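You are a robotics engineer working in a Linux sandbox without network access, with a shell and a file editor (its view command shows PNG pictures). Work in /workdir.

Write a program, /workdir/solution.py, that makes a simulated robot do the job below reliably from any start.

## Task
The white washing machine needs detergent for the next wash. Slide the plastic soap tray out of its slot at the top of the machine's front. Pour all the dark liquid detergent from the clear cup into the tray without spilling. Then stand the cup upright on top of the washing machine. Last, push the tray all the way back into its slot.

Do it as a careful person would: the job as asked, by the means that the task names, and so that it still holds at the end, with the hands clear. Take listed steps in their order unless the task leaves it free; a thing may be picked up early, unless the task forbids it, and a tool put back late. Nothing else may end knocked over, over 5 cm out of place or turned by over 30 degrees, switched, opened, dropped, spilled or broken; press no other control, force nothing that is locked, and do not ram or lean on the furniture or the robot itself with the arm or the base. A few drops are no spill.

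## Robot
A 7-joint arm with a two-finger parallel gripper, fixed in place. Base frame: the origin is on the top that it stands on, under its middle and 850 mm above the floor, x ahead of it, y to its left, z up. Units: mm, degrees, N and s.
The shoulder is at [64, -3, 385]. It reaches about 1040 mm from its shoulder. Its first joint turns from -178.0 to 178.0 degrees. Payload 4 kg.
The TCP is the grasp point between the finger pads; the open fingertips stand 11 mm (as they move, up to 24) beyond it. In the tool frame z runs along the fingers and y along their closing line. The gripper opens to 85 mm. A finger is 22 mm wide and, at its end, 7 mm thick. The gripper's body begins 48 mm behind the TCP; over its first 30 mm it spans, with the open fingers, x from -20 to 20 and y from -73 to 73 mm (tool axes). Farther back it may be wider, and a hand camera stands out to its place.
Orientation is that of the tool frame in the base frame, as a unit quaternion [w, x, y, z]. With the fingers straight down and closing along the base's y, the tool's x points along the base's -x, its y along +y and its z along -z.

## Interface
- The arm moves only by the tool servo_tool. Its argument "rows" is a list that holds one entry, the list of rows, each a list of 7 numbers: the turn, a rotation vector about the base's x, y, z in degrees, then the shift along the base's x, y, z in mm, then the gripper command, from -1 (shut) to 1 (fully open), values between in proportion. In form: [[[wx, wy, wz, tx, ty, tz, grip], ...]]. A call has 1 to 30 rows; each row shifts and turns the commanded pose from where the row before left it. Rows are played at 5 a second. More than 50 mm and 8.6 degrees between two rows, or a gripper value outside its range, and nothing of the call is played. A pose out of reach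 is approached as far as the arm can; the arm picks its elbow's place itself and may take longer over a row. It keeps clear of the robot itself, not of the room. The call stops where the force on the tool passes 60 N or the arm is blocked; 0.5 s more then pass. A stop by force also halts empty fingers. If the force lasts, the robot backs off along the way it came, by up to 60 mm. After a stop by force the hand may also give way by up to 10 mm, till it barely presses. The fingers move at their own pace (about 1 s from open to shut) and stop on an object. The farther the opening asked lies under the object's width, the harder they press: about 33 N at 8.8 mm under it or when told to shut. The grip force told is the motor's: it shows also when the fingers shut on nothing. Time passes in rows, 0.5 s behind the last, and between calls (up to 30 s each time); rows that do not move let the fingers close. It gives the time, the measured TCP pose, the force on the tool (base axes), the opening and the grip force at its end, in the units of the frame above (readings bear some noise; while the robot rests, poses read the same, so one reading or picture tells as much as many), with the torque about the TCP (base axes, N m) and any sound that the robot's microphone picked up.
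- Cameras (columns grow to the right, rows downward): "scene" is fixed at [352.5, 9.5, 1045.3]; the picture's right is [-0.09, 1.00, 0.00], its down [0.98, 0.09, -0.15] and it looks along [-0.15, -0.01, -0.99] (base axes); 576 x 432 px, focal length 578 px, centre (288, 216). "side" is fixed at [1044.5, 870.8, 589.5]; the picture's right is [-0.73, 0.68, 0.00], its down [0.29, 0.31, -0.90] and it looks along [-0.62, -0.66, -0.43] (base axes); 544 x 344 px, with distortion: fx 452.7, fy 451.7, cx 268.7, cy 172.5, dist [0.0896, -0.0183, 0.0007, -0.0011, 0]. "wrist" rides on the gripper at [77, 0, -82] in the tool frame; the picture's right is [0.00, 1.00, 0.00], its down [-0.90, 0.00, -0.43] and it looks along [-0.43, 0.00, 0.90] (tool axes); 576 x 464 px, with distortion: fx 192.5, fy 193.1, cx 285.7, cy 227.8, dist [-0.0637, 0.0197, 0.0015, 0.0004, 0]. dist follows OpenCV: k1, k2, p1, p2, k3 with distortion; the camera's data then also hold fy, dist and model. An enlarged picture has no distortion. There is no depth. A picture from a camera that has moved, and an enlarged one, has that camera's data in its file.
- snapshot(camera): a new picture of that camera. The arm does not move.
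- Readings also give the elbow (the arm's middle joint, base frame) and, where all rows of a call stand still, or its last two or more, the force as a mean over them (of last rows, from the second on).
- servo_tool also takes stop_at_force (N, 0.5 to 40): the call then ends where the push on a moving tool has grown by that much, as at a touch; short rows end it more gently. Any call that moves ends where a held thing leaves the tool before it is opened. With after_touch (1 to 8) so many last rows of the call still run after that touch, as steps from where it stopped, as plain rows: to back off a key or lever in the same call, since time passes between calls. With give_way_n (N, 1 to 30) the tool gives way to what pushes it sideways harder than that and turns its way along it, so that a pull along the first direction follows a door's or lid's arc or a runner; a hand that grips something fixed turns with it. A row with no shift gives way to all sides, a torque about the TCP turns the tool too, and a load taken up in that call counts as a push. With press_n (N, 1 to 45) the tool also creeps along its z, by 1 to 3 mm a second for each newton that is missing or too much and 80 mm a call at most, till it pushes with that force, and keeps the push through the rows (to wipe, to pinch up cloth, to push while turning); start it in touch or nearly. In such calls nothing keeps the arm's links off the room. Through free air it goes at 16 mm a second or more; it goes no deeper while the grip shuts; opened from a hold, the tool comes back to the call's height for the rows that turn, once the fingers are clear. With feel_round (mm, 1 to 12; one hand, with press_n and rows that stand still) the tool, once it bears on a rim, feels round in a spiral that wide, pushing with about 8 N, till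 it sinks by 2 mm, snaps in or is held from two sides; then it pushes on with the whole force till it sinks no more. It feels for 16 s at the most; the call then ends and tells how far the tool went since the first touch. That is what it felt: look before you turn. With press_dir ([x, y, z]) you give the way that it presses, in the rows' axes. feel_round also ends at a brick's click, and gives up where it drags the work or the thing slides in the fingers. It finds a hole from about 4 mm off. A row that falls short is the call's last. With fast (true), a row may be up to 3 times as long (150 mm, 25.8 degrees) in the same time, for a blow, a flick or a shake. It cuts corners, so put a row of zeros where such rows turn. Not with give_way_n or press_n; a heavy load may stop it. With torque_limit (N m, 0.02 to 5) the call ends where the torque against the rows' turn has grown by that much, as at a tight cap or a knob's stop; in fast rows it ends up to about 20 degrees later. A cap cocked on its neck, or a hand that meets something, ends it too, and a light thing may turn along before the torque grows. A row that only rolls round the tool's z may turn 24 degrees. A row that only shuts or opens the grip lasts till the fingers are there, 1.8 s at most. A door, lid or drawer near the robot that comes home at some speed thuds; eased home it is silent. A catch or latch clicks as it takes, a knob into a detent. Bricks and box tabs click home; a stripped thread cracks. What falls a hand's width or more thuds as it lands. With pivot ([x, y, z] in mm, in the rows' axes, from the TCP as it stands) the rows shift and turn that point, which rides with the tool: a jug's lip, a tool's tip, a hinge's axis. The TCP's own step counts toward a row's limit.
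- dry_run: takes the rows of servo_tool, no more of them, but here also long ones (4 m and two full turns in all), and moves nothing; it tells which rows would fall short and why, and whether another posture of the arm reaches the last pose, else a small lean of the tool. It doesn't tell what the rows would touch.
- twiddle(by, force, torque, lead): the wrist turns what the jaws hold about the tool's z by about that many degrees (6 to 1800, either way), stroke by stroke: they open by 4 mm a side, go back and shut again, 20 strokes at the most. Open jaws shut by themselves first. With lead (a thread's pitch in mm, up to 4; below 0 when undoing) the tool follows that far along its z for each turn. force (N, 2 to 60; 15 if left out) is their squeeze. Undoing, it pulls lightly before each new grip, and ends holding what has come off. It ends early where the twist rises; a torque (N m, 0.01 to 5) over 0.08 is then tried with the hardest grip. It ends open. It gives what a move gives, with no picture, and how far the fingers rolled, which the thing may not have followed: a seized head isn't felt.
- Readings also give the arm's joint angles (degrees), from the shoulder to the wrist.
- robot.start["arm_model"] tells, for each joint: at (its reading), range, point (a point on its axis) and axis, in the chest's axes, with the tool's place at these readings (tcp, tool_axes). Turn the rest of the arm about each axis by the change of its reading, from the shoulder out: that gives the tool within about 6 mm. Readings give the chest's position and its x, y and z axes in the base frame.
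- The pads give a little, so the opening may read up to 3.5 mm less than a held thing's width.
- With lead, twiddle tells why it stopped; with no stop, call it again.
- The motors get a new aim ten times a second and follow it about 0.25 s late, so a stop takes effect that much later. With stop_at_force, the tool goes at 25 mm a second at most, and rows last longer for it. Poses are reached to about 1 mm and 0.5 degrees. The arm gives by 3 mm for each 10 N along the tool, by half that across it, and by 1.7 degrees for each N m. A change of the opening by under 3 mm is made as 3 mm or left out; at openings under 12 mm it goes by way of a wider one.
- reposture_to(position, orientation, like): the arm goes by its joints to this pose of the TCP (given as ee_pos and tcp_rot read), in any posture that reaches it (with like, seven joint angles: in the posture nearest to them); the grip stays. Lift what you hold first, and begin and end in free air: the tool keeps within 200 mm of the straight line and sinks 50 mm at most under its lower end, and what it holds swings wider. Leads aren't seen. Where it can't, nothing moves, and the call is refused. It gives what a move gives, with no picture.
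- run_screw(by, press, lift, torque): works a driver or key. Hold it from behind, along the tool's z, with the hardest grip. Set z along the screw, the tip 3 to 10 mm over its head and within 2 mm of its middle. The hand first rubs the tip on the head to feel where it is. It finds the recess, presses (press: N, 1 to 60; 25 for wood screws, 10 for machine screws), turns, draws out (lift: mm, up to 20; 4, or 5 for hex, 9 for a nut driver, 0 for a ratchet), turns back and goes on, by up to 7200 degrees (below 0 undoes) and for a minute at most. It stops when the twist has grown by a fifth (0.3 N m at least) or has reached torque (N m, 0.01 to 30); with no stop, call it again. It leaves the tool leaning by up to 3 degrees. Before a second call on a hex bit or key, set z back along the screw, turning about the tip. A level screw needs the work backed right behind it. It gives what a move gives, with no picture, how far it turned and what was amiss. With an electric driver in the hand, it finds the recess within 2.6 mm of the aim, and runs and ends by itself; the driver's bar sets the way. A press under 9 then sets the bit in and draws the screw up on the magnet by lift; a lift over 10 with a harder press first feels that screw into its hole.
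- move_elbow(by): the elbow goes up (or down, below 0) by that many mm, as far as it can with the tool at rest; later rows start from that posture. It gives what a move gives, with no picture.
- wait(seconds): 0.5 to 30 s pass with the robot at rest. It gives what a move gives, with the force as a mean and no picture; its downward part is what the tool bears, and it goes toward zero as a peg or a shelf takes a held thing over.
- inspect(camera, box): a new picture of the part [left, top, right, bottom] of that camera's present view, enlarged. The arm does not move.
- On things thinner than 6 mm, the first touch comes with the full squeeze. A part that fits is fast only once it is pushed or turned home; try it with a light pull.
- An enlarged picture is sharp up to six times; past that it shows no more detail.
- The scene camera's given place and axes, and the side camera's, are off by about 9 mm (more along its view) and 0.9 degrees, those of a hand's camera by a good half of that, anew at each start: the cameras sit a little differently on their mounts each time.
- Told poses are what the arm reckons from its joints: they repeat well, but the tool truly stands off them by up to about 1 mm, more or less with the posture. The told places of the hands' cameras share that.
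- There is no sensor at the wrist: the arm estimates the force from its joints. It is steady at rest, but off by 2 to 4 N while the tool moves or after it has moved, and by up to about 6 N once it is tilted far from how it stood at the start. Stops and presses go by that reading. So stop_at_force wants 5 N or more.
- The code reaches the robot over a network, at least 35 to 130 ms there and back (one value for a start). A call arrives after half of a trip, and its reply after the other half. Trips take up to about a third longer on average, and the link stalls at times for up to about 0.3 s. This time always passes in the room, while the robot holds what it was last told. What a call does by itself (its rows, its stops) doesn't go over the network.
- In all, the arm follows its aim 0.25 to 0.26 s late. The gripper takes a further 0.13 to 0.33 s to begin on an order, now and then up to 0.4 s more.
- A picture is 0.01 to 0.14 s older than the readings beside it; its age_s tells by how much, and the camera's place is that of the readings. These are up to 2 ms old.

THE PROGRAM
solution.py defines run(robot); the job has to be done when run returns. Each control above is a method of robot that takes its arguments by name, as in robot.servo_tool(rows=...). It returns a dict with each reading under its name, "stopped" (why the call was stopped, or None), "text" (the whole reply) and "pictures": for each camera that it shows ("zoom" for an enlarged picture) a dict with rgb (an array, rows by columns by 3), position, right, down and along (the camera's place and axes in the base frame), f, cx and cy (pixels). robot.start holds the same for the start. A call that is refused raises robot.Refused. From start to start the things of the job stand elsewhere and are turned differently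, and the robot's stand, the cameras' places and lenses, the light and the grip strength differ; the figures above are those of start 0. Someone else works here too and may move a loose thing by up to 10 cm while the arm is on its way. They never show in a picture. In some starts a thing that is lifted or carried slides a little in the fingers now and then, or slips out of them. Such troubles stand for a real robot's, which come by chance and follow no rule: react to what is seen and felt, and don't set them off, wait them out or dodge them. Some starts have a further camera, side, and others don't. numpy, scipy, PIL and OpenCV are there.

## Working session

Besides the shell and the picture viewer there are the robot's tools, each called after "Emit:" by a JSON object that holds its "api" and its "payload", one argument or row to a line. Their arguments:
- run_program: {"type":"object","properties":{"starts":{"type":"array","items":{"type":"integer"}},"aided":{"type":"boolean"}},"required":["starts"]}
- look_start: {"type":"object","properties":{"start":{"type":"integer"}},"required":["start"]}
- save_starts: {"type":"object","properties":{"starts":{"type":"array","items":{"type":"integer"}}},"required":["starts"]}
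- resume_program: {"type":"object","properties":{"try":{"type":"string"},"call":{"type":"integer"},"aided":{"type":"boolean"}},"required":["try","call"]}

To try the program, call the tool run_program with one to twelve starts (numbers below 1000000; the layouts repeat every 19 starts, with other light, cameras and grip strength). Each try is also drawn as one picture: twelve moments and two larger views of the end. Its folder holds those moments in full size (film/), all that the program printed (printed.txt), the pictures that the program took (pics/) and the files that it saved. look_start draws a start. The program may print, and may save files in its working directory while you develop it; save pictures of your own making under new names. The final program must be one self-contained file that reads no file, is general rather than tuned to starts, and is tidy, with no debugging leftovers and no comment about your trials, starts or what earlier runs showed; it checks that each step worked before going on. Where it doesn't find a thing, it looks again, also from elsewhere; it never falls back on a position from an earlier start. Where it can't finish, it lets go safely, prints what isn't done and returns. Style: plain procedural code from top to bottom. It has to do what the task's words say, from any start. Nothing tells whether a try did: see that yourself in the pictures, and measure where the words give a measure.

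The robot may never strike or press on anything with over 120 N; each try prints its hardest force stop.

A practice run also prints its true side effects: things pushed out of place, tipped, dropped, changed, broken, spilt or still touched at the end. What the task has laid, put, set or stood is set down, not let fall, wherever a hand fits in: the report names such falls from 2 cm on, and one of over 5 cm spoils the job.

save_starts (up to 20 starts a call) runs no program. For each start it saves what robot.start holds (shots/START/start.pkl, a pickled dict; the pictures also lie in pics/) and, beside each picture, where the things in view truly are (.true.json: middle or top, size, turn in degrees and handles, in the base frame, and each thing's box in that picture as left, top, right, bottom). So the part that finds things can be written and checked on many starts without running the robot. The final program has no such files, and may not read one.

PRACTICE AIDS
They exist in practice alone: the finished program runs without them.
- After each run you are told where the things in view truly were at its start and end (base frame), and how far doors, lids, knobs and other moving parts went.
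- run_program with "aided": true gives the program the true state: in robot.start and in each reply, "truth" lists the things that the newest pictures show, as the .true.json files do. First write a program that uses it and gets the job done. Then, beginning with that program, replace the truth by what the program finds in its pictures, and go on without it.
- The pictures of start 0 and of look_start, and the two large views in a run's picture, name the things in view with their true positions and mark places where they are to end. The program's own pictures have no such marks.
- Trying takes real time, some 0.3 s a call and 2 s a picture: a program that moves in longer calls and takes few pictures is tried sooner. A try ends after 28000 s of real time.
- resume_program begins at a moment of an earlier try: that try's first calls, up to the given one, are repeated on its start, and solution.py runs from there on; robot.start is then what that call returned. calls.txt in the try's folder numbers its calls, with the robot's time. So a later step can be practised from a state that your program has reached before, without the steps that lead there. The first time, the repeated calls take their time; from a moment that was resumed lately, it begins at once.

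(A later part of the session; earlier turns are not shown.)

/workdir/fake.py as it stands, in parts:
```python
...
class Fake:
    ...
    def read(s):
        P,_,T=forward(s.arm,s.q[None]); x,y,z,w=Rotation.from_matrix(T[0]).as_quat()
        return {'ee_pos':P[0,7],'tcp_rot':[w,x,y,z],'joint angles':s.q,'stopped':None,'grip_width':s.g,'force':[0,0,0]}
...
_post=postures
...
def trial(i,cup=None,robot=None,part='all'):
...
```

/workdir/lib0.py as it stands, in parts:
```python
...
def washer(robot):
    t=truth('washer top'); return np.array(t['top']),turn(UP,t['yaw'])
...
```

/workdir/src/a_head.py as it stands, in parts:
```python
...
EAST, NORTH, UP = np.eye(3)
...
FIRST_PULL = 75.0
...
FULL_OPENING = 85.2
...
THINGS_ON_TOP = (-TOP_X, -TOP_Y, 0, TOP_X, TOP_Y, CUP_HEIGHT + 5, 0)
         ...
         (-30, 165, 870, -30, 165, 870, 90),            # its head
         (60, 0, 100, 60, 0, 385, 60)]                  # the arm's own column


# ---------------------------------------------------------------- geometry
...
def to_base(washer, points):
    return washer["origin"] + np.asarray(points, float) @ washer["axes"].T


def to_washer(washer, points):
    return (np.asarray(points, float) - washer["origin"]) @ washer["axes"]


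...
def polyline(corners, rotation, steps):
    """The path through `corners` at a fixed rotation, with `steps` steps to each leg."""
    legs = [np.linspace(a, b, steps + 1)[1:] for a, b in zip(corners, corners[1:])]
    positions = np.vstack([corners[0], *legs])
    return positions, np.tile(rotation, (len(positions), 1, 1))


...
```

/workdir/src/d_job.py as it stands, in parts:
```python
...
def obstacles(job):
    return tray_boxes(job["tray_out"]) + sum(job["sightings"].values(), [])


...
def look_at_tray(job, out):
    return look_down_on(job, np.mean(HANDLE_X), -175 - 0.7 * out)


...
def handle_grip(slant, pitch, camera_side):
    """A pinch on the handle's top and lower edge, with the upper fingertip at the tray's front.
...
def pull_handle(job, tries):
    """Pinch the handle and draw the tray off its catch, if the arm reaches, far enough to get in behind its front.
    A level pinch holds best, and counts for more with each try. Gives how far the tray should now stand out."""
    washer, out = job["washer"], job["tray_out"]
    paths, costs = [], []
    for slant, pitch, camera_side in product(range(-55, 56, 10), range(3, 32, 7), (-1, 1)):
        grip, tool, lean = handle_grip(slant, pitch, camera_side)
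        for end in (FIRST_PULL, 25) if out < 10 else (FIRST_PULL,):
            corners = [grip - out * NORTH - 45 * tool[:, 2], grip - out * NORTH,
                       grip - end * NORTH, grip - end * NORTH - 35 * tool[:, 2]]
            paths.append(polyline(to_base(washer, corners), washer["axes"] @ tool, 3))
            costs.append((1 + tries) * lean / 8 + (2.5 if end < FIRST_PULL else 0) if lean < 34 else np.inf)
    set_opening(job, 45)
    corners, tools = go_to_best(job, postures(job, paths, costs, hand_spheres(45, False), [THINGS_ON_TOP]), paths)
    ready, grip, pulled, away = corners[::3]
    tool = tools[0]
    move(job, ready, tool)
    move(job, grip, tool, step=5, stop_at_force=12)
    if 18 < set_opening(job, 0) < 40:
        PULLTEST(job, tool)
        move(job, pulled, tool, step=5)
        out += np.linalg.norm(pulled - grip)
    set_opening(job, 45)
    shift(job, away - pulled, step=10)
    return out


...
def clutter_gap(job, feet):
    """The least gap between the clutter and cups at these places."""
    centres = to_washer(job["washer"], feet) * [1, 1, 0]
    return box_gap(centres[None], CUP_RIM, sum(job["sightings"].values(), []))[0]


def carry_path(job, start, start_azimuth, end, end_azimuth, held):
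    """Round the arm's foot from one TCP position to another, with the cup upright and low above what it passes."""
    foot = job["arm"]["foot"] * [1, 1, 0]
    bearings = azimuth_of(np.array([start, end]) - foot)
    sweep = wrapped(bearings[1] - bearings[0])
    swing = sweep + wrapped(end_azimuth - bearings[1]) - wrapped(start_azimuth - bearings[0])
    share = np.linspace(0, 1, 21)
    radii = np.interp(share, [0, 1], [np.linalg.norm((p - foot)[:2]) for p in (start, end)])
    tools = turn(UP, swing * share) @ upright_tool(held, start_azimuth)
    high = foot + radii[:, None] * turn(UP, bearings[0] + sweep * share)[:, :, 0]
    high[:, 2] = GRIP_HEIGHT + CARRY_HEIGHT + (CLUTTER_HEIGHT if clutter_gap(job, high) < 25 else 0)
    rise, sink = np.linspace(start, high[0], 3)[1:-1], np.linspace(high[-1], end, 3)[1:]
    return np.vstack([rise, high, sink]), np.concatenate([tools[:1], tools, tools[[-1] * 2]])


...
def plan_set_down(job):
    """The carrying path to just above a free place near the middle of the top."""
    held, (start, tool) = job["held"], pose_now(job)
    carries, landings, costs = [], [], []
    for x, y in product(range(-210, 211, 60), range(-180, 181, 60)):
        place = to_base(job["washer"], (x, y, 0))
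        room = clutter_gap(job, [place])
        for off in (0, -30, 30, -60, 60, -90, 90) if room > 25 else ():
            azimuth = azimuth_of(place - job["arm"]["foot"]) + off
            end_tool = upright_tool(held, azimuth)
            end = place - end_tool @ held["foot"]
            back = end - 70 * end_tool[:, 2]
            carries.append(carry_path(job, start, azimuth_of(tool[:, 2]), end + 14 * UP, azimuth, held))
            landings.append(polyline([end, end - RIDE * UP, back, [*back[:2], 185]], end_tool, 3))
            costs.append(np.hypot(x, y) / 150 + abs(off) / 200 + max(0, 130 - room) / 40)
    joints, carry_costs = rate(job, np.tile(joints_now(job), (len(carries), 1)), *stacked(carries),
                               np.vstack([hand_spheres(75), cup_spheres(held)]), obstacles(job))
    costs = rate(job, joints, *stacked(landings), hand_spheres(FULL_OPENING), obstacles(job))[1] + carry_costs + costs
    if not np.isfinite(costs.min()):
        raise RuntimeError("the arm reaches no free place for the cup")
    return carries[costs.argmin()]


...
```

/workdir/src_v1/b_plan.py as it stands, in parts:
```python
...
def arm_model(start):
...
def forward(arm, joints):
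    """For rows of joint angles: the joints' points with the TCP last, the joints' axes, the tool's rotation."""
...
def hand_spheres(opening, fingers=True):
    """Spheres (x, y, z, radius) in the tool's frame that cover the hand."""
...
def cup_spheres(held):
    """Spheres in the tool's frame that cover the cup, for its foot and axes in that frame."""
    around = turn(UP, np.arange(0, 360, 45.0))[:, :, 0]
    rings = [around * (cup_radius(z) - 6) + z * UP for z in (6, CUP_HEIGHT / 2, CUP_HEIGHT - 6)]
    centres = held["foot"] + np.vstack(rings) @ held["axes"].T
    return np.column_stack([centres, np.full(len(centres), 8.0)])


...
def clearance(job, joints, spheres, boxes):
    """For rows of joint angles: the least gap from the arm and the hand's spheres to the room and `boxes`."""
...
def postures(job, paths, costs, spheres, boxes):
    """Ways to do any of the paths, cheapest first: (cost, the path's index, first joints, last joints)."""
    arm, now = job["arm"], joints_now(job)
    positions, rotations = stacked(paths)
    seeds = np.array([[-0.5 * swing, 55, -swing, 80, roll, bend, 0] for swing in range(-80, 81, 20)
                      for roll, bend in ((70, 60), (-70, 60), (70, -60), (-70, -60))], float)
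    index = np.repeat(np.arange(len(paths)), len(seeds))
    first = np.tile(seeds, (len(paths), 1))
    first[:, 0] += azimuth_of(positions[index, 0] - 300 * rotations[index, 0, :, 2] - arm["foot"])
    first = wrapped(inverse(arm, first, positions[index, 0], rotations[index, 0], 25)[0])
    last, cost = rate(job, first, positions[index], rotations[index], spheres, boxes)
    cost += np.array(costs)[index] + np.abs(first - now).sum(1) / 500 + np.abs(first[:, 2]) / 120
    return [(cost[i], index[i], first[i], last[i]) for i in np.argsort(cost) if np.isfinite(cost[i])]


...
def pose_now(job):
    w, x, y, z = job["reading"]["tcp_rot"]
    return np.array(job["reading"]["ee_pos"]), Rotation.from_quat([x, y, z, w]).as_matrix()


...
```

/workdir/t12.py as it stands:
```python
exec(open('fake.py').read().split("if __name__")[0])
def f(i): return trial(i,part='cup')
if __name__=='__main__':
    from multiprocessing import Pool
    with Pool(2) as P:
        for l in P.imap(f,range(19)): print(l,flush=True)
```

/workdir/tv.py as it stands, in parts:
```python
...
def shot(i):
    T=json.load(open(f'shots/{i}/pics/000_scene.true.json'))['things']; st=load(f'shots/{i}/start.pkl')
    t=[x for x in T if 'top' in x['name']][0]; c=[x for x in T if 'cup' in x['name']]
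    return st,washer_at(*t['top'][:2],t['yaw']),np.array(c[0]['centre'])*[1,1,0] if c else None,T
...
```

```bash
cd /workdir && cat src/c_vision.py; cat lg.sh mkexp.py e1.py show.py t10.py
```

```text
# ---------------------------------------------------------------- pictures

def pixels_of(picture, points):
    """Where points of the base frame fall in the picture. Points behind the camera fall outside it."""
    offsets = np.asarray(points, float) - picture["position"]
    depth = offsets @ picture["along"]
    x, y = (offsets @ picture[axis] / depth.clip(1e-3) for axis in ("right", "down"))
    seen = (depth > 1) & (np.hypot(x, y) < 2)
    x, y = x.clip(-2, 2), y.clip(-2, 2)
    k1, k2, p1, p2, k3 = picture.get("dist", np.zeros(5))
    r2 = x * x + y * y
    scale = 1 + r2 * (k1 + r2 * (k2 + r2 * k3))
    column = picture["cx"] + picture["f"] * (x * scale + 2 * p1 * x * y + p2 * (r2 + 2 * x * x))
    row = picture["cy"] + picture.get("fy", picture["f"]) * (y * scale + p1 * (r2 + 2 * y * y) + 2 * p2 * x * y)
    return np.where(seen, row, -9), np.where(seen, column, -9)


def sample(picture, image, points):
    """The image's values at points of the base frame, NaN where they are out of view."""
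    return ndimage.map_coordinates(image, pixels_of(picture, points), order=1, cval=np.nan)


def brightness(picture, blur=0.6):
    return ndimage.gaussian_filter(picture["rgb"].mean(2, dtype=np.float32), blur) + 5


def tint(picture, channel, other):
    """The logarithm of one colour channel's ratio to another."""
    smooth = [ndimage.gaussian_filter(picture["rgb"][..., i].astype(np.float32), 0.8) + 8 for i in (channel, other)]
    return np.log(smooth[0] / smooth[1])


def contrast(bright, dark):
    """From -1 to 1: how much brighter the first is. 0 where either is out of view."""
    return np.nan_to_num(np.tanh(6 * (bright - dark) / (bright + dark)))


def patch(xs, ys, z=0.0, count=12):
    """A grid of points over a level rectangle."""
    return np.array([(x, y, z) for x in np.linspace(*xs, count) for y in np.linspace(*ys, count)])


def outline_scores(view, cell):
    """For each cell of a view from above: how well a bright rectangle like the top shows round it."""
    half = np.round(np.array([TOP_X, TOP_Y]) / cell).astype(int)
    score = 0
    for axis in (0, 1):
        step = contrast(np.roll(view, -1, axis), np.roll(view, 1, axis))
        rise = ndimage.uniform_filter1d(step, 2 * half[1 - axis], 1 - axis)
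        score = score + np.roll(rise, half[axis], axis) - np.roll(rise, -half[axis], axis)
    return score / 4


def layout_score(picture, shades, warmths, washer):
    """How well the shades and the warmth of the top and of what lies round it fit the washer's pose."""
    white, found = np.percentile(shades, 88), []
    for xs, ys, shade, warmth in SURROUNDINGS:
        values = np.array([sample(picture, image, to_base(washer, patch(xs, ys))) for image in (shades, warmths)])
        values = values[:, values[0] > 0.35 * white]
        level, colour = np.median(values, 1) if values.shape[1] > 20 else (np.nan, np.nan)
        found.append((np.log(level / white / shade), 3 * (colour - warmth)))
    misfits = [abs(found[0][0]), *np.abs(np.subtract(found[1:], found[0])).sum(1)]
    return np.nansum(0.2 - np.clip(misfits, 0, 0.55))


def washer_guesses(pictures):
    """Poses of the washer that fit the pictures, as (score, washer), best first."""
    cell, yaws = 12.0, np.arange(0, 180, 2)
    span = np.arange(-110, 111) * cell
    plane = np.stack(np.meshgrid(span, span, [0.0], indexing="ij"), -1)[:, :, 0]
    views = [(picture, brightness(picture), tint(picture, RED, BLUE)) for picture in pictures]
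    scores = np.zeros((len(yaws), len(span), len(span)))
    for picture, image, _ in views:
        found = np.array([outline_scores(sample(picture, image, plane @ turn(UP, yaw).T), cell) for yaw in yaws])
        scores += (found + 3 * ndimage.maximum_filter(found, (1, 3, 3))) / 4
    peaks = np.argwhere(scores == ndimage.maximum_filter(scores, (5, 7, 7)))
    guesses = []
    for k, i, j in peaks[np.argsort(-scores[tuple(peaks.T)])[:60]]:
        for yaw in (yaws[k], yaws[k] + 180):
            washer = washer_at(*(turn(UP, yaws[k]) @ plane[i, j])[:2], yaw)
            layout = sum(layout_score(*view, washer) for view in views)
            guesses.append((scores[k, i, j] + 0.3 * layout, washer))
    return sorted(guesses, key=lambda guess: -guess[0])


def edge(start, end, bright_side, count=12):
    """Points along a straight edge, each with the direction to its brighter side."""
    return np.stack([np.linspace(start, end, count), np.tile(bright_side, (count, 1))], 1)


def edge_score(picture, image, points, sides, reach):
    """From -1 to 1: how well edges show at the points, looking `reach` mm to either side."""
    return contrast(*(sample(picture, image, points + sign * reach * sides) for sign in (1, -1))).mean(-1)


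def best_fit(score, spans, steps):
    """The values within plus or minus `spans` with the best score, by ever finer grids. Also gives that score.
    `score` takes rows of values and how far apart the first of them lie."""
    grid = np.array(list(product(np.linspace(-1, 1, steps), repeat=len(spans)))) * spans
    best, spacing = 0, 2 * spans[0] / (steps - 1)
    while True:
        scores = score(best + grid, spacing)
        best = best + grid[scores.argmax()]
        if spacing < 0.3:
            return best, scores.max()
        grid, spacing = grid / 4, spacing / 4


def camera_offset(picture, position, tool):
    """How far the wrist camera sits off its told place, in the tool's frame, from the look of the open fingers."""
    right = np.vstack([edge(*line, count=6) for line in FINGER_EDGES])
    edges = np.vstack([right, right * [1, -1, 1]])
    image = brightness(picture)

    def score(offsets, spacing):
        points = position + (edges[:, 0] - offsets[:, None]) @ tool.T
        return edge_score(picture, image, points, edges[:, 1] @ tool.T, 0.5 + 0.5 * spacing)
    return best_fit(score, (21, 18, 26), 29)


def fit_washer(picture, washer):
    """The washer's pose near the given one at which the edges of its top show best, and how well they do."""
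    edges = np.vstack([edge((-TOP_X, -265, 0), (-TOP_X, 60, 0), EAST, 24),
                       edge((-290, TOP_FRONT, 0), (200, TOP_FRONT, 0), NORTH, 30),
                       edge((HANDLE_X[0] + 5, HANDLE_Y, HANDLE_Z[1]), (HANDLE_X[1] - 5, HANDLE_Y, HANDLE_Z[1]), NORTH, 14),
                       edge((HANDLE_X[0], HANDLE_Y + 3, HANDLE_Z[1]), (HANDLE_X[0], FACE_Y - 10, HANDLE_Z[1]), EAST, 3),
                       edge((HANDLE_X[1], HANDLE_Y + 3, HANDLE_Z[1]), (HANDLE_X[1], FACE_Y - 10, HANDLE_Z[1]), -EAST, 3)])
    image, corner = brightness(picture), np.array([-200, -200, 0])

    def score(changes, spacing):
        points = (edges[:, 0] - corner) @ turn(UP, -changes[:, 2]) + corner + changes[:, None] * [1, 1, 0]
        return edge_score(picture, image, to_base(washer, points), edges[:, 1] @ washer["axes"].T, 1.5 + 0.5 * spacing)
    change, quality = best_fit(score, (60, 60, 5), 25)
    middle = to_base(washer, corner + change * [1, 1, 0] - turn(UP, change[2]) @ corner)
    return washer_at(*middle[:2], washer["yaw"] + change[2]), quality


def fit_tray(picture, washer):
    """How far the tray stands out, by the edges of its handle and its front, and how well these show."""
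    (left, right), z = HANDLE_X, HANDLE_Z[1]
    edges = np.vstack([edge((left + 5, HANDLE_Y, z), (right - 5, HANDLE_Y, z), NORTH, 16),
                       edge((left, HANDLE_Y + 3, z), (left, FACE_Y - 10, z), EAST, 4),
                       edge((right, HANDLE_Y + 3, z), (right, FACE_Y - 10, z), -EAST, 4),
                       edge((PANEL_X[0] + 5, FACE_Y, PANEL_TOP), (left - 15, FACE_Y, PANEL_TOP), NORTH, 4),
                       edge((right + 15, FACE_Y, PANEL_TOP), (PANEL_X[1] - 5, FACE_Y, PANEL_TOP), NORTH, 4),
                       edge((PANEL_X[0] + 5, PANEL_BACK, PANEL_TOP), (PANEL_X[1] - 5, PANEL_BACK, PANEL_TOP), -NORTH, 12)])
    outs = np.arange(-8, TRAVEL + 12, 0.5)
    points = to_base(washer, edges[:, 0] - outs[:, None, None] * NORTH)
    scores = edge_score(picture, brightness(picture), points, edges[:, 1] @ washer["axes"].T, 2.5)
    return outs[scores.argmax()], scores.max()


def balanced(picture, washer):
    """The picture's colours, scaled so that the washer's top is 1 in each."""
    rgb = ndimage.gaussian_filter(picture["rgb"].astype(np.float32), (0.6, 0.6, 0))
    points = to_base(washer, patch((-280, 280), (-255, 255), count=40))
    top = np.column_stack([sample(picture, rgb[..., i], points) for i in range(3)])
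    top = top[top.mean(1) > 0.7 * np.percentile(rgb, 90)]
    return rgb / (np.median(top, 0) if len(top) > 20 else np.percentile(rgb, 90, (0, 1)))


def blobs_on_top(picture, washer, mask, height):
    """The mask's patches as they lie on a level above the washer's top: for each, its points in the washer's frame."""
    cell = 3.0
    grid = np.stack(np.meshgrid(np.arange(-TOP_X - 40, TOP_X + 40, cell), np.arange(-TOP_Y - 40, TOP_Y + 40, cell),
                                [height], indexing="ij"), -1)[:, :, 0]
    found = sample(picture, mask.astype(np.float32), to_base(washer, grid)) > 0.5
    labels, count = ndimage.label(ndimage.binary_opening(found, iterations=2))
    blobs = [grid[labels == i + 1] for i in range(count)]
    return [blob for blob in blobs if len(blob) * cell ** 2 > 600 and (abs(blob.mean(0)[:2]) < (TOP_X, TOP_Y + 10)).all()]


def liquid_outline(picture, feet, levels):
    """For upright cups filled to `levels`: points round the liquid as the camera sees it, and the ways outward."""
    outward = turn(UP, np.arange(0, 360, 7.5))[:, :, 0]
    eye = picture["position"] - feet
    facing = eye @ outward.T > cup_radius(eye[:, 2:]) - CUP_WALL
    heights = np.where(facing, CUP_WALL, levels[:, None])[..., None]
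    return feet[:, None] + outward * (cup_radius(heights) - CUP_WALL) + heights * UP, outward


def liquid_mask(colours, least=1.08):
    """Where balanced colours are dark and blue, with at least `least` times more blue than red or green."""
    red, green, blue = colours.transpose(2, 0, 1)
    return (blue > least * np.maximum(red, green) + 0.015) & (green < 0.6)


def cup_in(picture, washer):
    """The foot of the upright cup whose dark liquid shows best on the top, or None."""
    colours = balanced(picture, washer)
    liquid = liquid_mask(colours)
    image = (1.6 * colours[..., GREEN] - 0.6 * colours[..., BLUE]).clip(0.35, 0.9) + 0.2
    cup, best = None, 0.45
    for blob in blobs_on_top(picture, washer, liquid, 15):
        middle = to_base(washer, blob.mean(0) * [1, 1, 0])
        pixel = np.linalg.norm(picture["position"] - middle) / picture["f"]

        def score(changes, spacing):
            points, outward = liquid_outline(picture, middle + changes * [1, 1, 0], 35 + changes[:, 2])
            return edge_score(picture, image, points, outward, 1.3 * pixel + 0.5 * spacing)
        change, quality = best_fit(score, (44, 44, 22), 23)
        foot = middle + change * [1, 1, 0]
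        surface = sample(picture, liquid * 1.0, foot + patch((-18, 18), (-18, 18), 25 + change[2]))
        if quality > best and np.nan_to_num(surface).mean() > 0.35:
            cup, best = foot, quality
    return cup


def clutter_in(picture, washer, margin):
    """Boxes round the coloured things on the top other than the liquid, such as a sponge."""
    red, green, blue = balanced(picture, washer).transpose(2, 0, 1)
    coloured = (np.maximum(red, green) > 1.25 * blue + 0.03) & (np.abs(green - red) > 0.05)
    blobs = blobs_on_top(picture, washer, coloured, CLUTTER_HEIGHT / 2)
    return [(*(blob.min(0)[:2] - margin), 0, *(blob.max(0)[:2] + margin), CLUTTER_HEIGHT, 0) for blob in blobs]


def wall_outline(picture, feet):
    """For upright cups: points round the part of the wall that faces the camera, and the ways outward."""
    arc, line = np.linspace(-0.8, 0.8, 9), np.linspace(10, CUP_HEIGHT - 10, 7)
    shares = np.concatenate([arc, arc, np.repeat([-1, 1], len(line))])
    heights = np.concatenate([np.repeat([0, CUP_HEIGHT], len(arc)), line, line])[:, None]
    eye = picture["position"] - feet
    spread = np.degrees(np.arccos((cup_radius(eye[:, 2]) / np.hypot(*eye.T[:2])).clip(-1, 1)))
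    angles = np.radians(azimuth_of(eye)[:, None] + spread[:, None] * shares)[..., None]
    outward = np.cos(angles) * EAST + np.sin(angles) * NORTH
    points = feet[:, None] + outward * cup_radius(heights) + heights * UP
    return points, np.where(heights == 0, -UP, np.where(heights == CUP_HEIGHT, UP, outward))


def empty_cup_in(picture, washer):
    """The foot of the upright clear cup on the top, by the faint shade of its wall, or None."""
    shade = balanced(picture, washer).mean(2)
    image = np.where(shade > 0.55, shade ** 5, np.nan)
    feet = to_base(washer, patch((20 - TOP_X, TOP_X - 20), (20 - TOP_Y, TOP_Y - 20), count=180))
    scores = edge_score(picture, image, *wall_outline(picture, feet), 5)
    return feet[scores.argmax()] if scores.max() > 0.68 else None


def blueness(picture, washer, points):
    """How much of the blue, beside the top's, is missing from the red where the points show."""
    red, _, blue = balanced(picture, washer).transpose(2, 0, 1)
    return np.median(np.nan_to_num(sample(picture, 1 - red / blue.clip(0.01), points)))
# short view of a log
sed -E 's/ q\[[^]]*\]//; s/ F\[[^]]*\]//; s/ [a-z_]+\/[a-z_]+ servo//' $1 | cut -c1-${2:-150}
# usage: mkexp.py PICKLE BODYFILE  -> solution.py that resumes with the pickled job
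import sys,pickle,base64
k=pickle.load(open(sys.argv[1],'rb'))
src=''.join(open('src/'+f).read() for f in ['a_head.py','b_plan.py','c_vision.py','d_job.py'])
def plain(o):
    import numpy as np
    if isinstance(o,np.ndarray): return 'np.array(%r)'%o.tolist()
    if isinstance(o,np.generic): return repr(o.item())
    if isinstance(o,dict): return '{'+','.join('%r:%s'%(a,plain(b)) for a,b in o.items())+'}'
    if isinstance(o,list): return '['+','.join(map(plain,o))+']'
    if isinstance(o,tuple): return '('+','.join(map(plain,o))+',)'
    return repr(o)
src+='\ndef run(robot):\n    job=%s\n    job["robot"]=robot; job["reading"]=robot.servo_tool(rows=[[[0,0,0,0,0,0,2*job["opening"]/FULL_OPENING-1]]])\n    body(job)\n'%plain(k['job'])
src+=open(sys.argv[2]).read()+open('src/z_debug.py').read()
open('solution.py','w').write(src)
def body(job):
    P, T = job["aim"]; held = job["held"]
    axis = T @ held["axes"][:, 2]; k = unit(np.cross(UP, axis)); down = np.cross(k, axis)
    lip = P + T @ held["foot"] + CUP_HEIGHT * axis + CUP_RIM * down
    for a in (6, 12, 18):
        R = turn(k, a); move(job, lip + R @ (P - lip) + 5 * UP, R @ T, swing=2); job["reading"] = job["robot"].wait(seconds=3); look(job)
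    move(job, P, T, swing=4); R = turn(k, -35); move(job, lip + R @ (P - lip) + 10 * UP, R @ T, swing=4); look(job)
    move(job, P, T, swing=6); job["reading"] = job["robot"].wait(seconds=3); look(job)
exec(open('tv.py').read())
mont([bgr(load(f)['pic']) for f in sys.argv[3:]],int(sys.argv[1]),'v/a.png',float(sys.argv[2]))
exec(open('tv.py').read())
ims=[cv2.resize(bgr(load(f)['pic'])[150:330,200:370],None,fx=1.7,fy=1.7,interpolation=cv2.INTER_CUBIC) for f in sys.argv[1:]]
mont(ims,5,'v/a.png')
```

```bash
cd /workdir && sed -i 's/polyline(\[end, end - RIDE \* UP, back/polyline([end, end - 12 * UP, back/' src/d_job.py && cat tv.py | head -40 && time OMP_NUM_THREADS=1 python3 t12.py
```

```text
import cv2
import json,pickle,os,sys,time,glob
exec(''.join(open('src/'+f).read() for f in ['a_head.py','b_plan.py','c_vision.py']))
np.set_printoptions(precision=2,suppress=True,linewidth=200)
from mont import mont
def load(f): return pickle.load(open(f,'rb'))
def shot(i):
    T=json.load(open(f'shots/{i}/pics/000_scene.true.json'))['things']; st=load(f'shots/{i}/start.pkl')
    t=[x for x in T if 'top' in x['name']][0]; c=[x for x in T if 'cup' in x['name']]
    return st,washer_at(*t['top'][:2],t['yaw']),np.array(c[0]['centre'])*[1,1,0] if c else None,T
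IDS=sorted(map(int,os.listdir('shots')))
def bgr(p): return np.ascontiguousarray(p['rgb'][...,::-1])
def pose_of(r): return pose_now({'reading':r})
def dots(im,p,pts,s=1,col=(0,0,255),o=(0,0)):
    r,c=pixels_of(p,pts)
    for a,b in zip(r.ravel(),c.ravel()): cv2.circle(im,(int(round((b+.5-o[0])*s-.5)),int(round((a+.5-o[1])*s-.5))),1,col,-1)
_OFF={}
def kept(f):
    k=load(f); i=int(f.split('start')[1].split('/')[0]); pos,T=pose_of(k['r'])
    if i not in _OFF:
        st=shot(i)[0]; _OFF[i]=camera_offset(st['pictures']['wrist'],*pose_of(st))[0]
    if 'scene' not in f: k['pic']['position']=k['pic']['position']+T@_OFF[i]
    return k
0 robot [ 180. -105.] 180.0 cup [-260.  161.] go_bef 2.0(1.1); grasp -45 7 pour 1.6 z20 at [-30.   0.] n 6 1s
1 robot [-670. -105.] 45.0 cup [  -8. -147.] go_bef 1.9(1.0); grasp 30 7 pour 1.8 z19 at [-90. 120.] n 6 1s
2 robot [-720. -156.] 45.0 cup [  11. -170.] go_bef 1.9(1.0); grasp 30 7 pour 1.5 z20 at [  30. -180.] n 9 1s
3 robot [-720.  -55.] 45.0 cup [-217. -111.] go_bef 2.1(1.1); grasp 45 7 pour 1.6 z20 at [-90.   0.] n 9 1s
4 robot [-670.  -55.] 45.0 cup [-49.  17.] go_bef 2.0(1.1); grasp 45 7 pour 1.6 z20 at [-90. 120.] n 8 1s
5 robot [-720.  -55.] 0.0 cup [-197. -223.] go_bef 2.1(1.2); grasp 45 7 pour 1.4 z19 at [-30.   0.] n 6 1s
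6 robot [-720. -105.] 45.0 cup [-153.  158.] go_bef 2.0(1.0); grasp 30 7 pour 1.5 z19 at [30.  0.] n 8 1s
7 robot [-720. -155.] 0.0 cup [-128.  -67.] go_bef 2.0(1.1); grasp 45 7 pour 1.8 z20 at [-30.   0.] n 9 1s
8 robot [-670. -155.] 45.0 cup [-209.  -50.] go_bef 2.1(1.1); grasp 60 7 pour 1.3 z20 at [-90. 120.] n 8 1s
9 robot [-720. -156.] 45.0 cup [ 156. -113.] go_bef 1.6(0.9); grasp 30 7 pour 1.8 z20 at [-30.   0.] n 9 1s
10 robot [-670.  -55.] 45.0 cup [217. -97.] go_bef 1.6(0.9); grasp 30 7 pour 2.0 z19 at [-30.   0.] n 9 1s
11 robot [ 180. -105.] -135.0 cup [-149.   -9.] go_bef 2.5(1.3); grasp -60 27 pour 4.5 z19 at [-150.  120.] n 5 1s
12 robot [-720. -105.] 45.0 cup [-222.  132.] go_bef 2.0(1.1); grasp 45 7 pour 1.4 z20 at [30.  0.] n 9 1s
13 robot [-670. -105.] 45.0 cup [-64. -95.] go_bef 2.0(1.1); grasp 45 7 pour 2.0 z20 at [  90. -180.] n 8 1s
14 robot [-721. -155.] 45.0 cup [ -19. -213.] go_bef 1.9(1.0); grasp 30 7 pour 1.6 z19 at [-90.  60.] n 8 1s
15 robot [-670. -155.] 45.0 cup [ 52. -56.] go_bef 1.9(1.0); grasp 45 7 FAIL 'NoneType' object is not subscriptable n 8 1s
16 robot [-720.  -55.] 45.0 cup [ 89. -69.] go_bef 1.7(0.9); grasp 30 7 pour 2.0 z20 at [-30. -60.] n 9 1s
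17 robot [-670. -155.] 45.0 cup [-47.  -3.] go_bef 1.9(1.0); grasp 30 7 pour 1.8 z19 at [-150.    0.] n 6 1s
18 robot [-720. -105.] 0.0 cup [ 175. -138.] go_bef 1.6(0.9); grasp 30 7 pour 3.2 z19 at [-30.   0.] n 9 1s
real	0m12.983s
user	0m23.618s
sys	0m0.468s
```

```bash
cd /workdir && cat > t13.py <<'E'
exec(open('fake.py').read().split("if __name__")[0])
_pp=plan_pour
def plan_pour(job,joints,held):
    r=_pp(job,joints,held); print('plan_pour',joints.round(),r[0], 'gap',clearance(job,joints[None],np.vstack([hand_spheres(75), cup_spheres(held)]),obstacles(job)), clutter_gap(job,[forward(job['arm'],joints[None])[0][0,7]]));
    global J; J=job
    return r
print(trial(15,part='cup'))
print(J['sightings'])
E
OMP_NUM_THREADS=1 python3 t13.py
```

```text
plan_pour [ 31.  81.  -9.  92.  55. -72.  -0.] 2.1523697185429658 gap [0.44] -5.1385650634765625
plan_pour [ 37.  81. -10. 101.  31. -80.  10.] 3.763879927382238 gap [0.44] -5.1385650634765625
plan_pour [ 73.  80.   7. 102. -29. -82.  -7.] 4.130500339487066 gap [0.44] -5.1385650634765625
plan_pour [ 21.  85. -19.  77.  87. -62. -16.] 1.865741881241219 gap [0.44] -5.1385650634765625
plan_pour [ 22.  89. -18.  73.  87. -63. -16.] inf gap [-2.] -5.138576507568359
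15 robot [-670. -155.] 45.0 cup [ 52. -56.] go_bef 1.9(1.0); grasp 45 7 FAIL 'NoneType' object is not subscriptable n 8 1s
{'scene': [(np.float64(16.0), np.float64(-22.0), 0, np.float64(156.0), np.float64(91.0), 33.0, 0)]}
```

```bash
cd /workdir && python3 - <<'E'
s=open('src/d_job.py').read()
s=s.replace("""    rise, sink = np.linspace(start, high[0], 3)[1:-1], np.linspace(high[-1], end, 3)[1:]
    return np.vstack([rise, high, sink]), np.concatenate([tools[:1], tools, tools[[-1] * 2]])
""","""    return np.vstack([high, end]), np.concatenate([tools, tools[-1:]])
""")
open('src/d_job.py','w').write(s)
E
OMP_NUM_THREADS=1 python3 t12.py | cut -c1-140; time OMP_NUM_THREADS=1 python3 fake.py 11 0
```

```text
0 robot [ 180. -105.] 180.0 cup [-260.  161.] go_bef 2.0(1.1); grasp -45 7 pour 0.3 z20 at [-30.   0.] n 6 1s
1 robot [-670. -105.] 45.0 cup [  -8. -147.] go_bef 1.9(1.0); grasp 30 7 pour 0.6 z19 at [-90. 120.] n 6 1s
2 robot [-720. -156.] 45.0 cup [  11. -170.] go_bef 1.9(1.0); grasp 30 7 pour 0.3 z20 at [  30. -180.] n 9 1s
3 robot [-720.  -55.] 45.0 cup [-217. -111.] go_bef 2.1(1.1); grasp 45 7 pour 0.3 z20 at [-90.   0.] n 9 1s
4 robot [-670.  -55.] 45.0 cup [-49.  17.] go_bef 2.0(1.1); grasp 45 7 pour 0.3 z20 at [-90. 120.] n 8 1s
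5 robot [-720.  -55.] 0.0 cup [-197. -223.] go_bef 2.1(1.2); grasp 45 7 pour 0.1 z19 at [-30.   0.] n 6 1s
6 robot [-720. -105.] 45.0 cup [-153.  158.] go_bef 2.0(1.0); grasp 30 7 pour 0.2 z19 at [30.  0.] n 8 1s
7 robot [-720. -155.] 0.0 cup [-128.  -67.] go_bef 2.0(1.1); grasp 45 7 pour 0.5 z20 at [-30.   0.] n 9 1s
8 robot [-670. -155.] 45.0 cup [-209.  -50.] go_bef 2.1(1.1); grasp 60 7 pour 0.1 z20 at [-90. 120.] n 8 1s
9 robot [-720. -156.] 45.0 cup [ 156. -113.] go_bef 1.6(0.9); grasp 30 7 pour 0.5 z20 at [-30.   0.] n 9 1s
10 robot [-670.  -55.] 45.0 cup [217. -97.] go_bef 1.6(0.9); grasp 30 7 pour 0.7 z19 at [-30.   0.] n 9 1s
11 robot [ 180. -105.] -135.0 cup [-149.   -9.] go_bef 2.5(1.3); grasp -60 27 pour 3.2 z19 at [-150.  120.] n 5 1s
12 robot [-720. -105.] 45.0 cup [-222.  132.] go_bef 2.0(1.1); grasp 45 7 pour 0.2 z20 at [30.  0.] n 9 1s
13 robot [-670. -105.] 45.0 cup [-64. -95.] go_bef 2.0(1.1); grasp 45 7 pour 0.8 z20 at [  90. -180.] n 8 1s
14 robot [-721. -155.] 45.0 cup [ -19. -213.] go_bef 1.9(1.0); grasp 30 7 pour 0.3 z19 at [-90.  60.] n 8 1s
15 robot [-670. -155.] 45.0 cup [ 52. -56.] go_bef 1.9(1.0); grasp 45 7 pour 0.6 z19 at [-150.    0.] n 8 1s
16 robot [-720.  -55.] 45.0 cup [ 89. -69.] go_bef 1.7(0.9); grasp 30 7 pour 0.7 z20 at [-30. -60.] n 9 1s
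17 robot [-670. -155.] 45.0 cup [-47.  -3.] go_bef 1.9(1.0); grasp 30 7 pour 0.6 z19 at [-150.    0.] n 6 1s
18 robot [-720. -105.] 0.0 cup [ 175. -138.] go_bef 1.6(0.9); grasp 30 7 pour 1.9 z19 at [-30.   0.] n 9 1s
11 robot [ 180. -105.] -135.0 cup [-149.   -9.] pull_h 5.8(2.1); [route None 2s] [route None 3s] [route None 2s] pull_h 7.8(4.3); [route None 2s] [route None 2s] [route None 2s] [route None 2s] FAIL the arm has no clear way to where it must work n 8 17s
0 robot [ 180. -105.] 180.0 cup [-260.  161.] pull_h 3.0(1.8); draw_t 2.4(0.6); go_bef 2.0(1.1); grasp -45 7 pour 0.3 z20 at [-30.   0.] push_t 1.9(0.4); n 24 3s
real	0m17.529s
user	0m20.327s
sys	0m0.237s
```

Emit:
{"api": "look_start", "payload": {
  "start": 11
}}

```text
time_s: 0.0
ee_pos: [-17.8, 459.4, 241.6]
tcp_rot: [0.0, 0.001, 1.0, 0.0]
force: [0.0, 0.0, 0.0]
ft_torque: [0.0, 0.0, 0.0]
grip_width: 85.2
grip_force: 0.1
joint angles: [94.6, 31.6, -7.3, 96.5, 4.8, 52.2, 76.2]
elbow: [47.9, 220.2, 744.0]
chest position: [0.0, 0.1, 384.7]
chest axes: [[1.0, -0.0002, 0.0], [0.0002, 1.0, 0.0], [0.0, 0.0, 1.0]]
pictures: runs/027_start11/pics/000_scene.png, runs/027_start11/pics/000_wrist.png, runs/027_start11/pics/000_side.png
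```

View /workdir/runs/027_start11/pics/000_side.png

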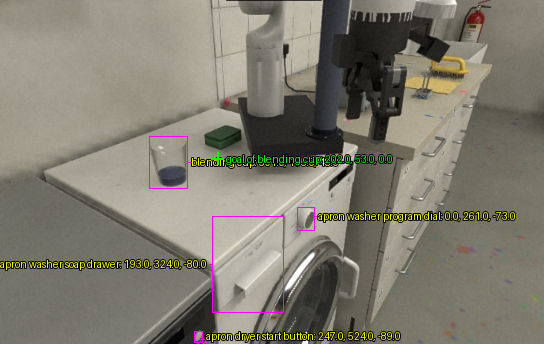

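View /workdir/runs/027_start11/pics/000_scene.png

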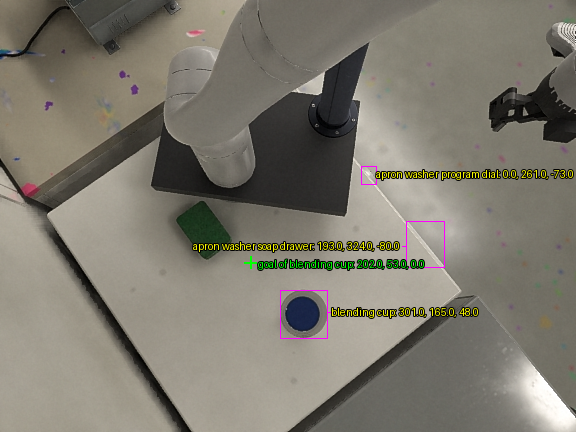

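```bash
cd /workdir && cat > t14.py <<'E'
exec(open('fake.py').read().split("if __name__")[0])
st,W,c,T=shot(int(sys.argv[1]))
rb=Fake(st); job={"robot": rb, "reading": st, "arm": arm_model(st), "opening": FULL_OPENING,"tray_out": 0.0, "sightings": {}, "pushes":0}
job['aim']=pose_now(job); job['washer']=W
print(job['arm']['range'].T, to_washer(W,job['arm']['foot']), to_washer(W,[-57,172,0]))
look_at_tray(job,0)
for end in (0,25,40,55,75):
  for away in (0,35):
    paths,costs,tags=[],[],[]
    for slant, pitch, camera_side in product(range(-75, 76, 5), range(3, 46, 4), (-1, 1)):
        grip, tool, lean = handle_grip(slant, pitch, camera_side)
        corners = [grip - 35 * tool[:, 2], grip, grip - end * NORTH, grip - end * NORTH - away * tool[:, 2]]
        if lean<45:
            paths.append(polyline(to_base(W, corners), W["axes"] @ tool, 2)); costs.append(lean/8); tags.append((slant,pitch,camera_side,round(lean)))
    w=_post(job,paths,costs,hand_spheres(45,False),[THINGS_ON_TOP])
    near=[x for x in w if -20<x[2][0]<125 and x[2][1]>0]
    print(end,away,len(w),len(near))
    for x in near[:2]+sorted(near,key=lambda x:tags[x[1]][3])[:1]: print('   ',round(x[0],1),tags[x[1]],x[2].round(),x[3].round())
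E
OMP_NUM_THREADS=1 python3 t14.py 11
```

```text
[[-175. -126. -175.    2. -175. -117. -175.]
 [ 175.  126.  175.  145.  175.  117.  175.]] [137.82 -63.   256.4 ] [  98.99 -267.29    0.  ]
0 0 1189 976
    6.0 (-10, 35, -1, 35) [ 96.  95. -28.  54.  57.  95.  92.] [ 94.  96. -27.  58.  59.  91.  90.]
    6.0 (0, 35, -1, 35) [ 96.  96. -22.  44.  46.  97. 102.] [ 94.  97. -21.  50.  47.  93.  99.]
    9.6 (-10, 23, -1, 23) [102. 108. -33.  31.  65. 112. 103.] [ 98. 107. -32.  39.  66. 108.  98.]
0 35 1189 976
    6.0 (-10, 35, -1, 35) [ 96.  95. -28.  54.  57.  95.  92.] [ 96.  95. -28.  54.  57.  95.  92.]
    6.0 (0, 35, -1, 35) [ 96.  96. -22.  44.  46.  97. 102.] [ 96.  96. -22.  44.  46.  97. 102.]
    9.6 (-10, 23, -1, 23) [102. 108. -33.  31.  65. 112. 103.] [102. 108. -33.  31.  65. 112. 103.]
25 0 1164 973
    6.0 (-10, 35, -1, 35) [ 96.  95. -28.  54.  57.  95.  92.] [ 96.  97. -28.  52.  58.  94.  93.]
    6.0 (-5, 35, -1, 35) [ 95.  96. -28.  49.  55.  97.  96.] [ 95.  98. -28.  47.  55.  96.  97.]
    9.7 (-10, 23, -1, 23) [102. 108. -33.  31.  65. 112. 103.] [101. 110. -32.  29.  66. 111. 104.]
25 35 860 669
    6.4 (-10, 35, -1, 35) [ 93.  97. -37.  54.  65.  99.  90.] [ 96.  99. -37.  47.  64. 102.  93.]
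    6.5 (-15, 35, -1, 36) [ 94.  95. -36.  59.  66.  97.  86.] [ 97.  97. -36.  52.  66.  99.  90.]
    10.5 (-10, 27, 1, 27) [  98.  105.  -38.   40. -111. -109.   97.] [ 102.  107.  -38.   29. -111. -112.  102.]
40 0 994 822
    6.2 (-15, 35, -1, 36) [ 94.  95. -36.  59.  66.  97.  86.] [ 96.  99. -35.  52.  67.  97.  90.]
    6.2 (-5, 35, -1, 35) [ 95.  96. -29.  49.  56.  98.  96.] [ 96. 100. -29.  42.  56.  99.  99.]
    9.4 (-20, 23, 1, 24) [ 100.  107.  -42.   46. -102. -111.   91.] [ 102.  109.  -41.   38. -101. -111.   96.]
40 35 703 531
    6.9 (-5, 39, -1, 39) [ 92.  93. -30.  56.  56.  93.  93.] [ 96.  96. -31.  44.  55.  98.  98.]
    7.0 (-20, 35, -1, 37) [ 92.  97. -43.  64.  75. 100.  80.] [ 97.  99. -43.  53.  74. 102.  86.]
    9.7 (-25, 27, -1, 29) [ 96. 104. -48.  58.  84. 110.  82.] [101. 106. -48.  46.  84. 111.  89.]
55 0 793 647
    6.7 (-10, 35, -1, 35) [ 93.  97. -37.  54.  65.  99.  90.] [ 97. 101. -37.  42.  65. 101.  96.]
    6.7 (-20, 35, -1, 37) [ 92.  97. -43.  64.  75. 100.  80.] [ 96. 101. -42.  53.  76. 101.  87.]
    8.8 (-20, 27, -1, 28) [ 95. 105. -49.  52.  83. 111.  86.] [100. 109. -48.  39.  84. 111.  94.]
55 35 544 398
    7.2 (-10, 39, -1, 39) [ 90.  94. -38.  60.  65.  95.  87.] [ 97.  97. -39.  44.  64. 101.  95.]
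    7.2 (-15, 39, -1, 40) [ 92.  93. -37.  65.  67.  93.  83.] [ 98.  96. -38.  50.  65.  98.  91.]
    9.6 (-20, 31, -1, 33) [ 92. 103. -50.  58.  83. 108.  82.] [100. 105. -50.  41.  83. 111.  92.]
75 0 551 444
    7.1 (-15, 39, -1, 40) [ 92.  93. -37.  65.  67.  93.  83.] [ 97.  98. -37.  48.  66.  97.  92.]
    7.1 (-10, 39, -1, 39) [ 90.  94. -38.  60.  65.  95.  87.] [ 97. 100. -38.  42.  65.  99.  95.]
    10.4 (-30, 27, -1, 30) [  95.  106.  -51.   63.  -90. -112. -103.] [ 101.  108.  -51.   46.  -89. -111.  -91.]
75 35 320 213
    7.9 (-20, 39, -1, 41) [ 89.  96. -46.  69.  78.  98.  77.] [ 98.  99. -48.  49.  76. 103.  88.]
    8.0 (-5, 43, -1, 43) [ 90.  90. -31.  62.  57.  88.  90.] [ 98.  96. -33.  40.  55.  98. 100.]
    10.2 (-15, 35, -1, 36) [ 89. 101. -52.  59.  81. 107.  83.] [101. 105. -53.  34.  81. 110.  97.]
```

```bash
cd /workdir && python3 - <<'E'
s=open('src/d_job.py').read()
s=s.replace("product(range(-55, 56, 10), range(3, 32, 7), (-1, 1))","product(range(-55, 56, 10), (3, 10, 17, 23, 27, 31, 37, 43), (-1, 1))")
s=s.replace("""        for end in (FIRST_PULL, 25) if out < 10 else (FIRST_PULL,):
            corners = [grip - out * NORTH - 45 * tool[:, 2], grip - out * NORTH,
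                       grip - end * NORTH, grip - end * NORTH - 35 * tool[:, 2]]
            paths.append(polyline(to_base(washer, corners), washer["axes"] @ tool, 3))
            costs.append((1 + tries) * lean / 8 + (2.5 if end < FIRST_PULL else 0) if lean < 34 else np.inf)
""","""        for end in (FIRST_PULL, 20) if caught else (FIRST_PULL,):
            corners = [grip - out * NORTH - 40 * tool[:, 2], grip - out * NORTH,
                       grip - end * NORTH, grip - end * NORTH - 32 * tool[:, 2]]
            if lean < (34 if caught else 46):
                paths.append(polyline(to_base(washer, corners), washer["axes"] @ tool, 3))
                costs.append((1 + 3 * tries * caught) * lean / 8 + 2.5 * (end < FIRST_PULL))
""")
s=s.replace("""    washer, out = job["washer"], job["tray_out"]
    paths, costs = [], []
    for slant,""","""    washer, out, caught = job["washer"], job["tray_out"], job["tray_out"] < 10
    paths, costs = [], []
    for slant,""")
open('src/d_job.py','w').write(s)
s=open('src/b_plan.py').read()
s=s.replace("""    return [(cost[i], index[i], first[i], last[i]) for i in np.argsort(cost) if np.isfinite(cost[i])]
""","""    usable = np.isfinite(cost) & (first[:, 0] < MAST_BEARING) & (first[:, 1] > -45)
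    return [(cost[i], index[i], first[i], last[i]) for i in np.argsort(cost) if usable[i]]
""")
open('src/b_plan.py','w').write(s)
s=open('src/a_head.py').read()
s=s.replace("""         (60, 0, 100, 60, 0, 385, 60)]                  # the arm's own column
""","""         (60, 0, 100, 60, 0, 385, 60)]                  # the arm's own column
MAST_BEARING = 125.0    # the first joint can't swing the arm past the mast
""")
open('src/a_head.py','w').write(s)
E
time OMP_NUM_THREADS=1 python3 fake.py 11 0 5 1 7 18
```

```text
11 robot [ 180. -105.] -135.0 cup [-149.   -9.] pull_h 9.3(6.5); pull_h 7.0(5.5); draw_t 2.4(0.6); go_bef 2.5(1.3); grasp -60 27 pour 3.2 z19 at [-150.  120.] push_t 3.8(0.7); n 30 4s
0 robot [ 180. -105.] 180.0 cup [-260.  161.] pull_h 3.0(1.8); draw_t 2.4(0.6); go_bef 2.0(1.1); grasp -45 7 pour 0.3 z20 at [-30.   0.] push_t 1.9(0.4); n 24 3s
5 robot [-720.  -55.] 0.0 cup [-197. -223.] pull_h 4.8(2.9); draw_t 2.5(0.6); go_bef 2.1(1.2); grasp 45 7 pour 0.1 z19 at [-30.   0.] push_t 4.8(1.1); n 27 3s
1 robot [-670. -105.] 45.0 cup [  -8. -147.] pull_h 2.6(0.5); draw_t 2.3(0.6); go_bef 1.9(1.0); grasp 30 7 pour 0.6 z19 at [-90. 120.] push_t 2.0(0.4); n 24 3s
7 robot [-720. -155.] 0.0 cup [-128.  -67.] pull_h 2.6(0.5); draw_t 2.3(0.6); go_bef 2.1(1.1); grasp 45 7 pour 0.5 z20 at [-30.   0.] push_t 2.2(0.4); n 28 3s
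18 robot [-720. -105.] 0.0 cup [ 175. -138.] pull_h 3.2(1.8); draw_t 2.3(0.6); go_bef 1.6(0.9); grasp 30 7 pour 1.9 z19 at [-30.   0.] push_t 3.2(0.8); n 29 3s
real	0m9.780s
user	0m17.861s
sys	0m0.314s
```

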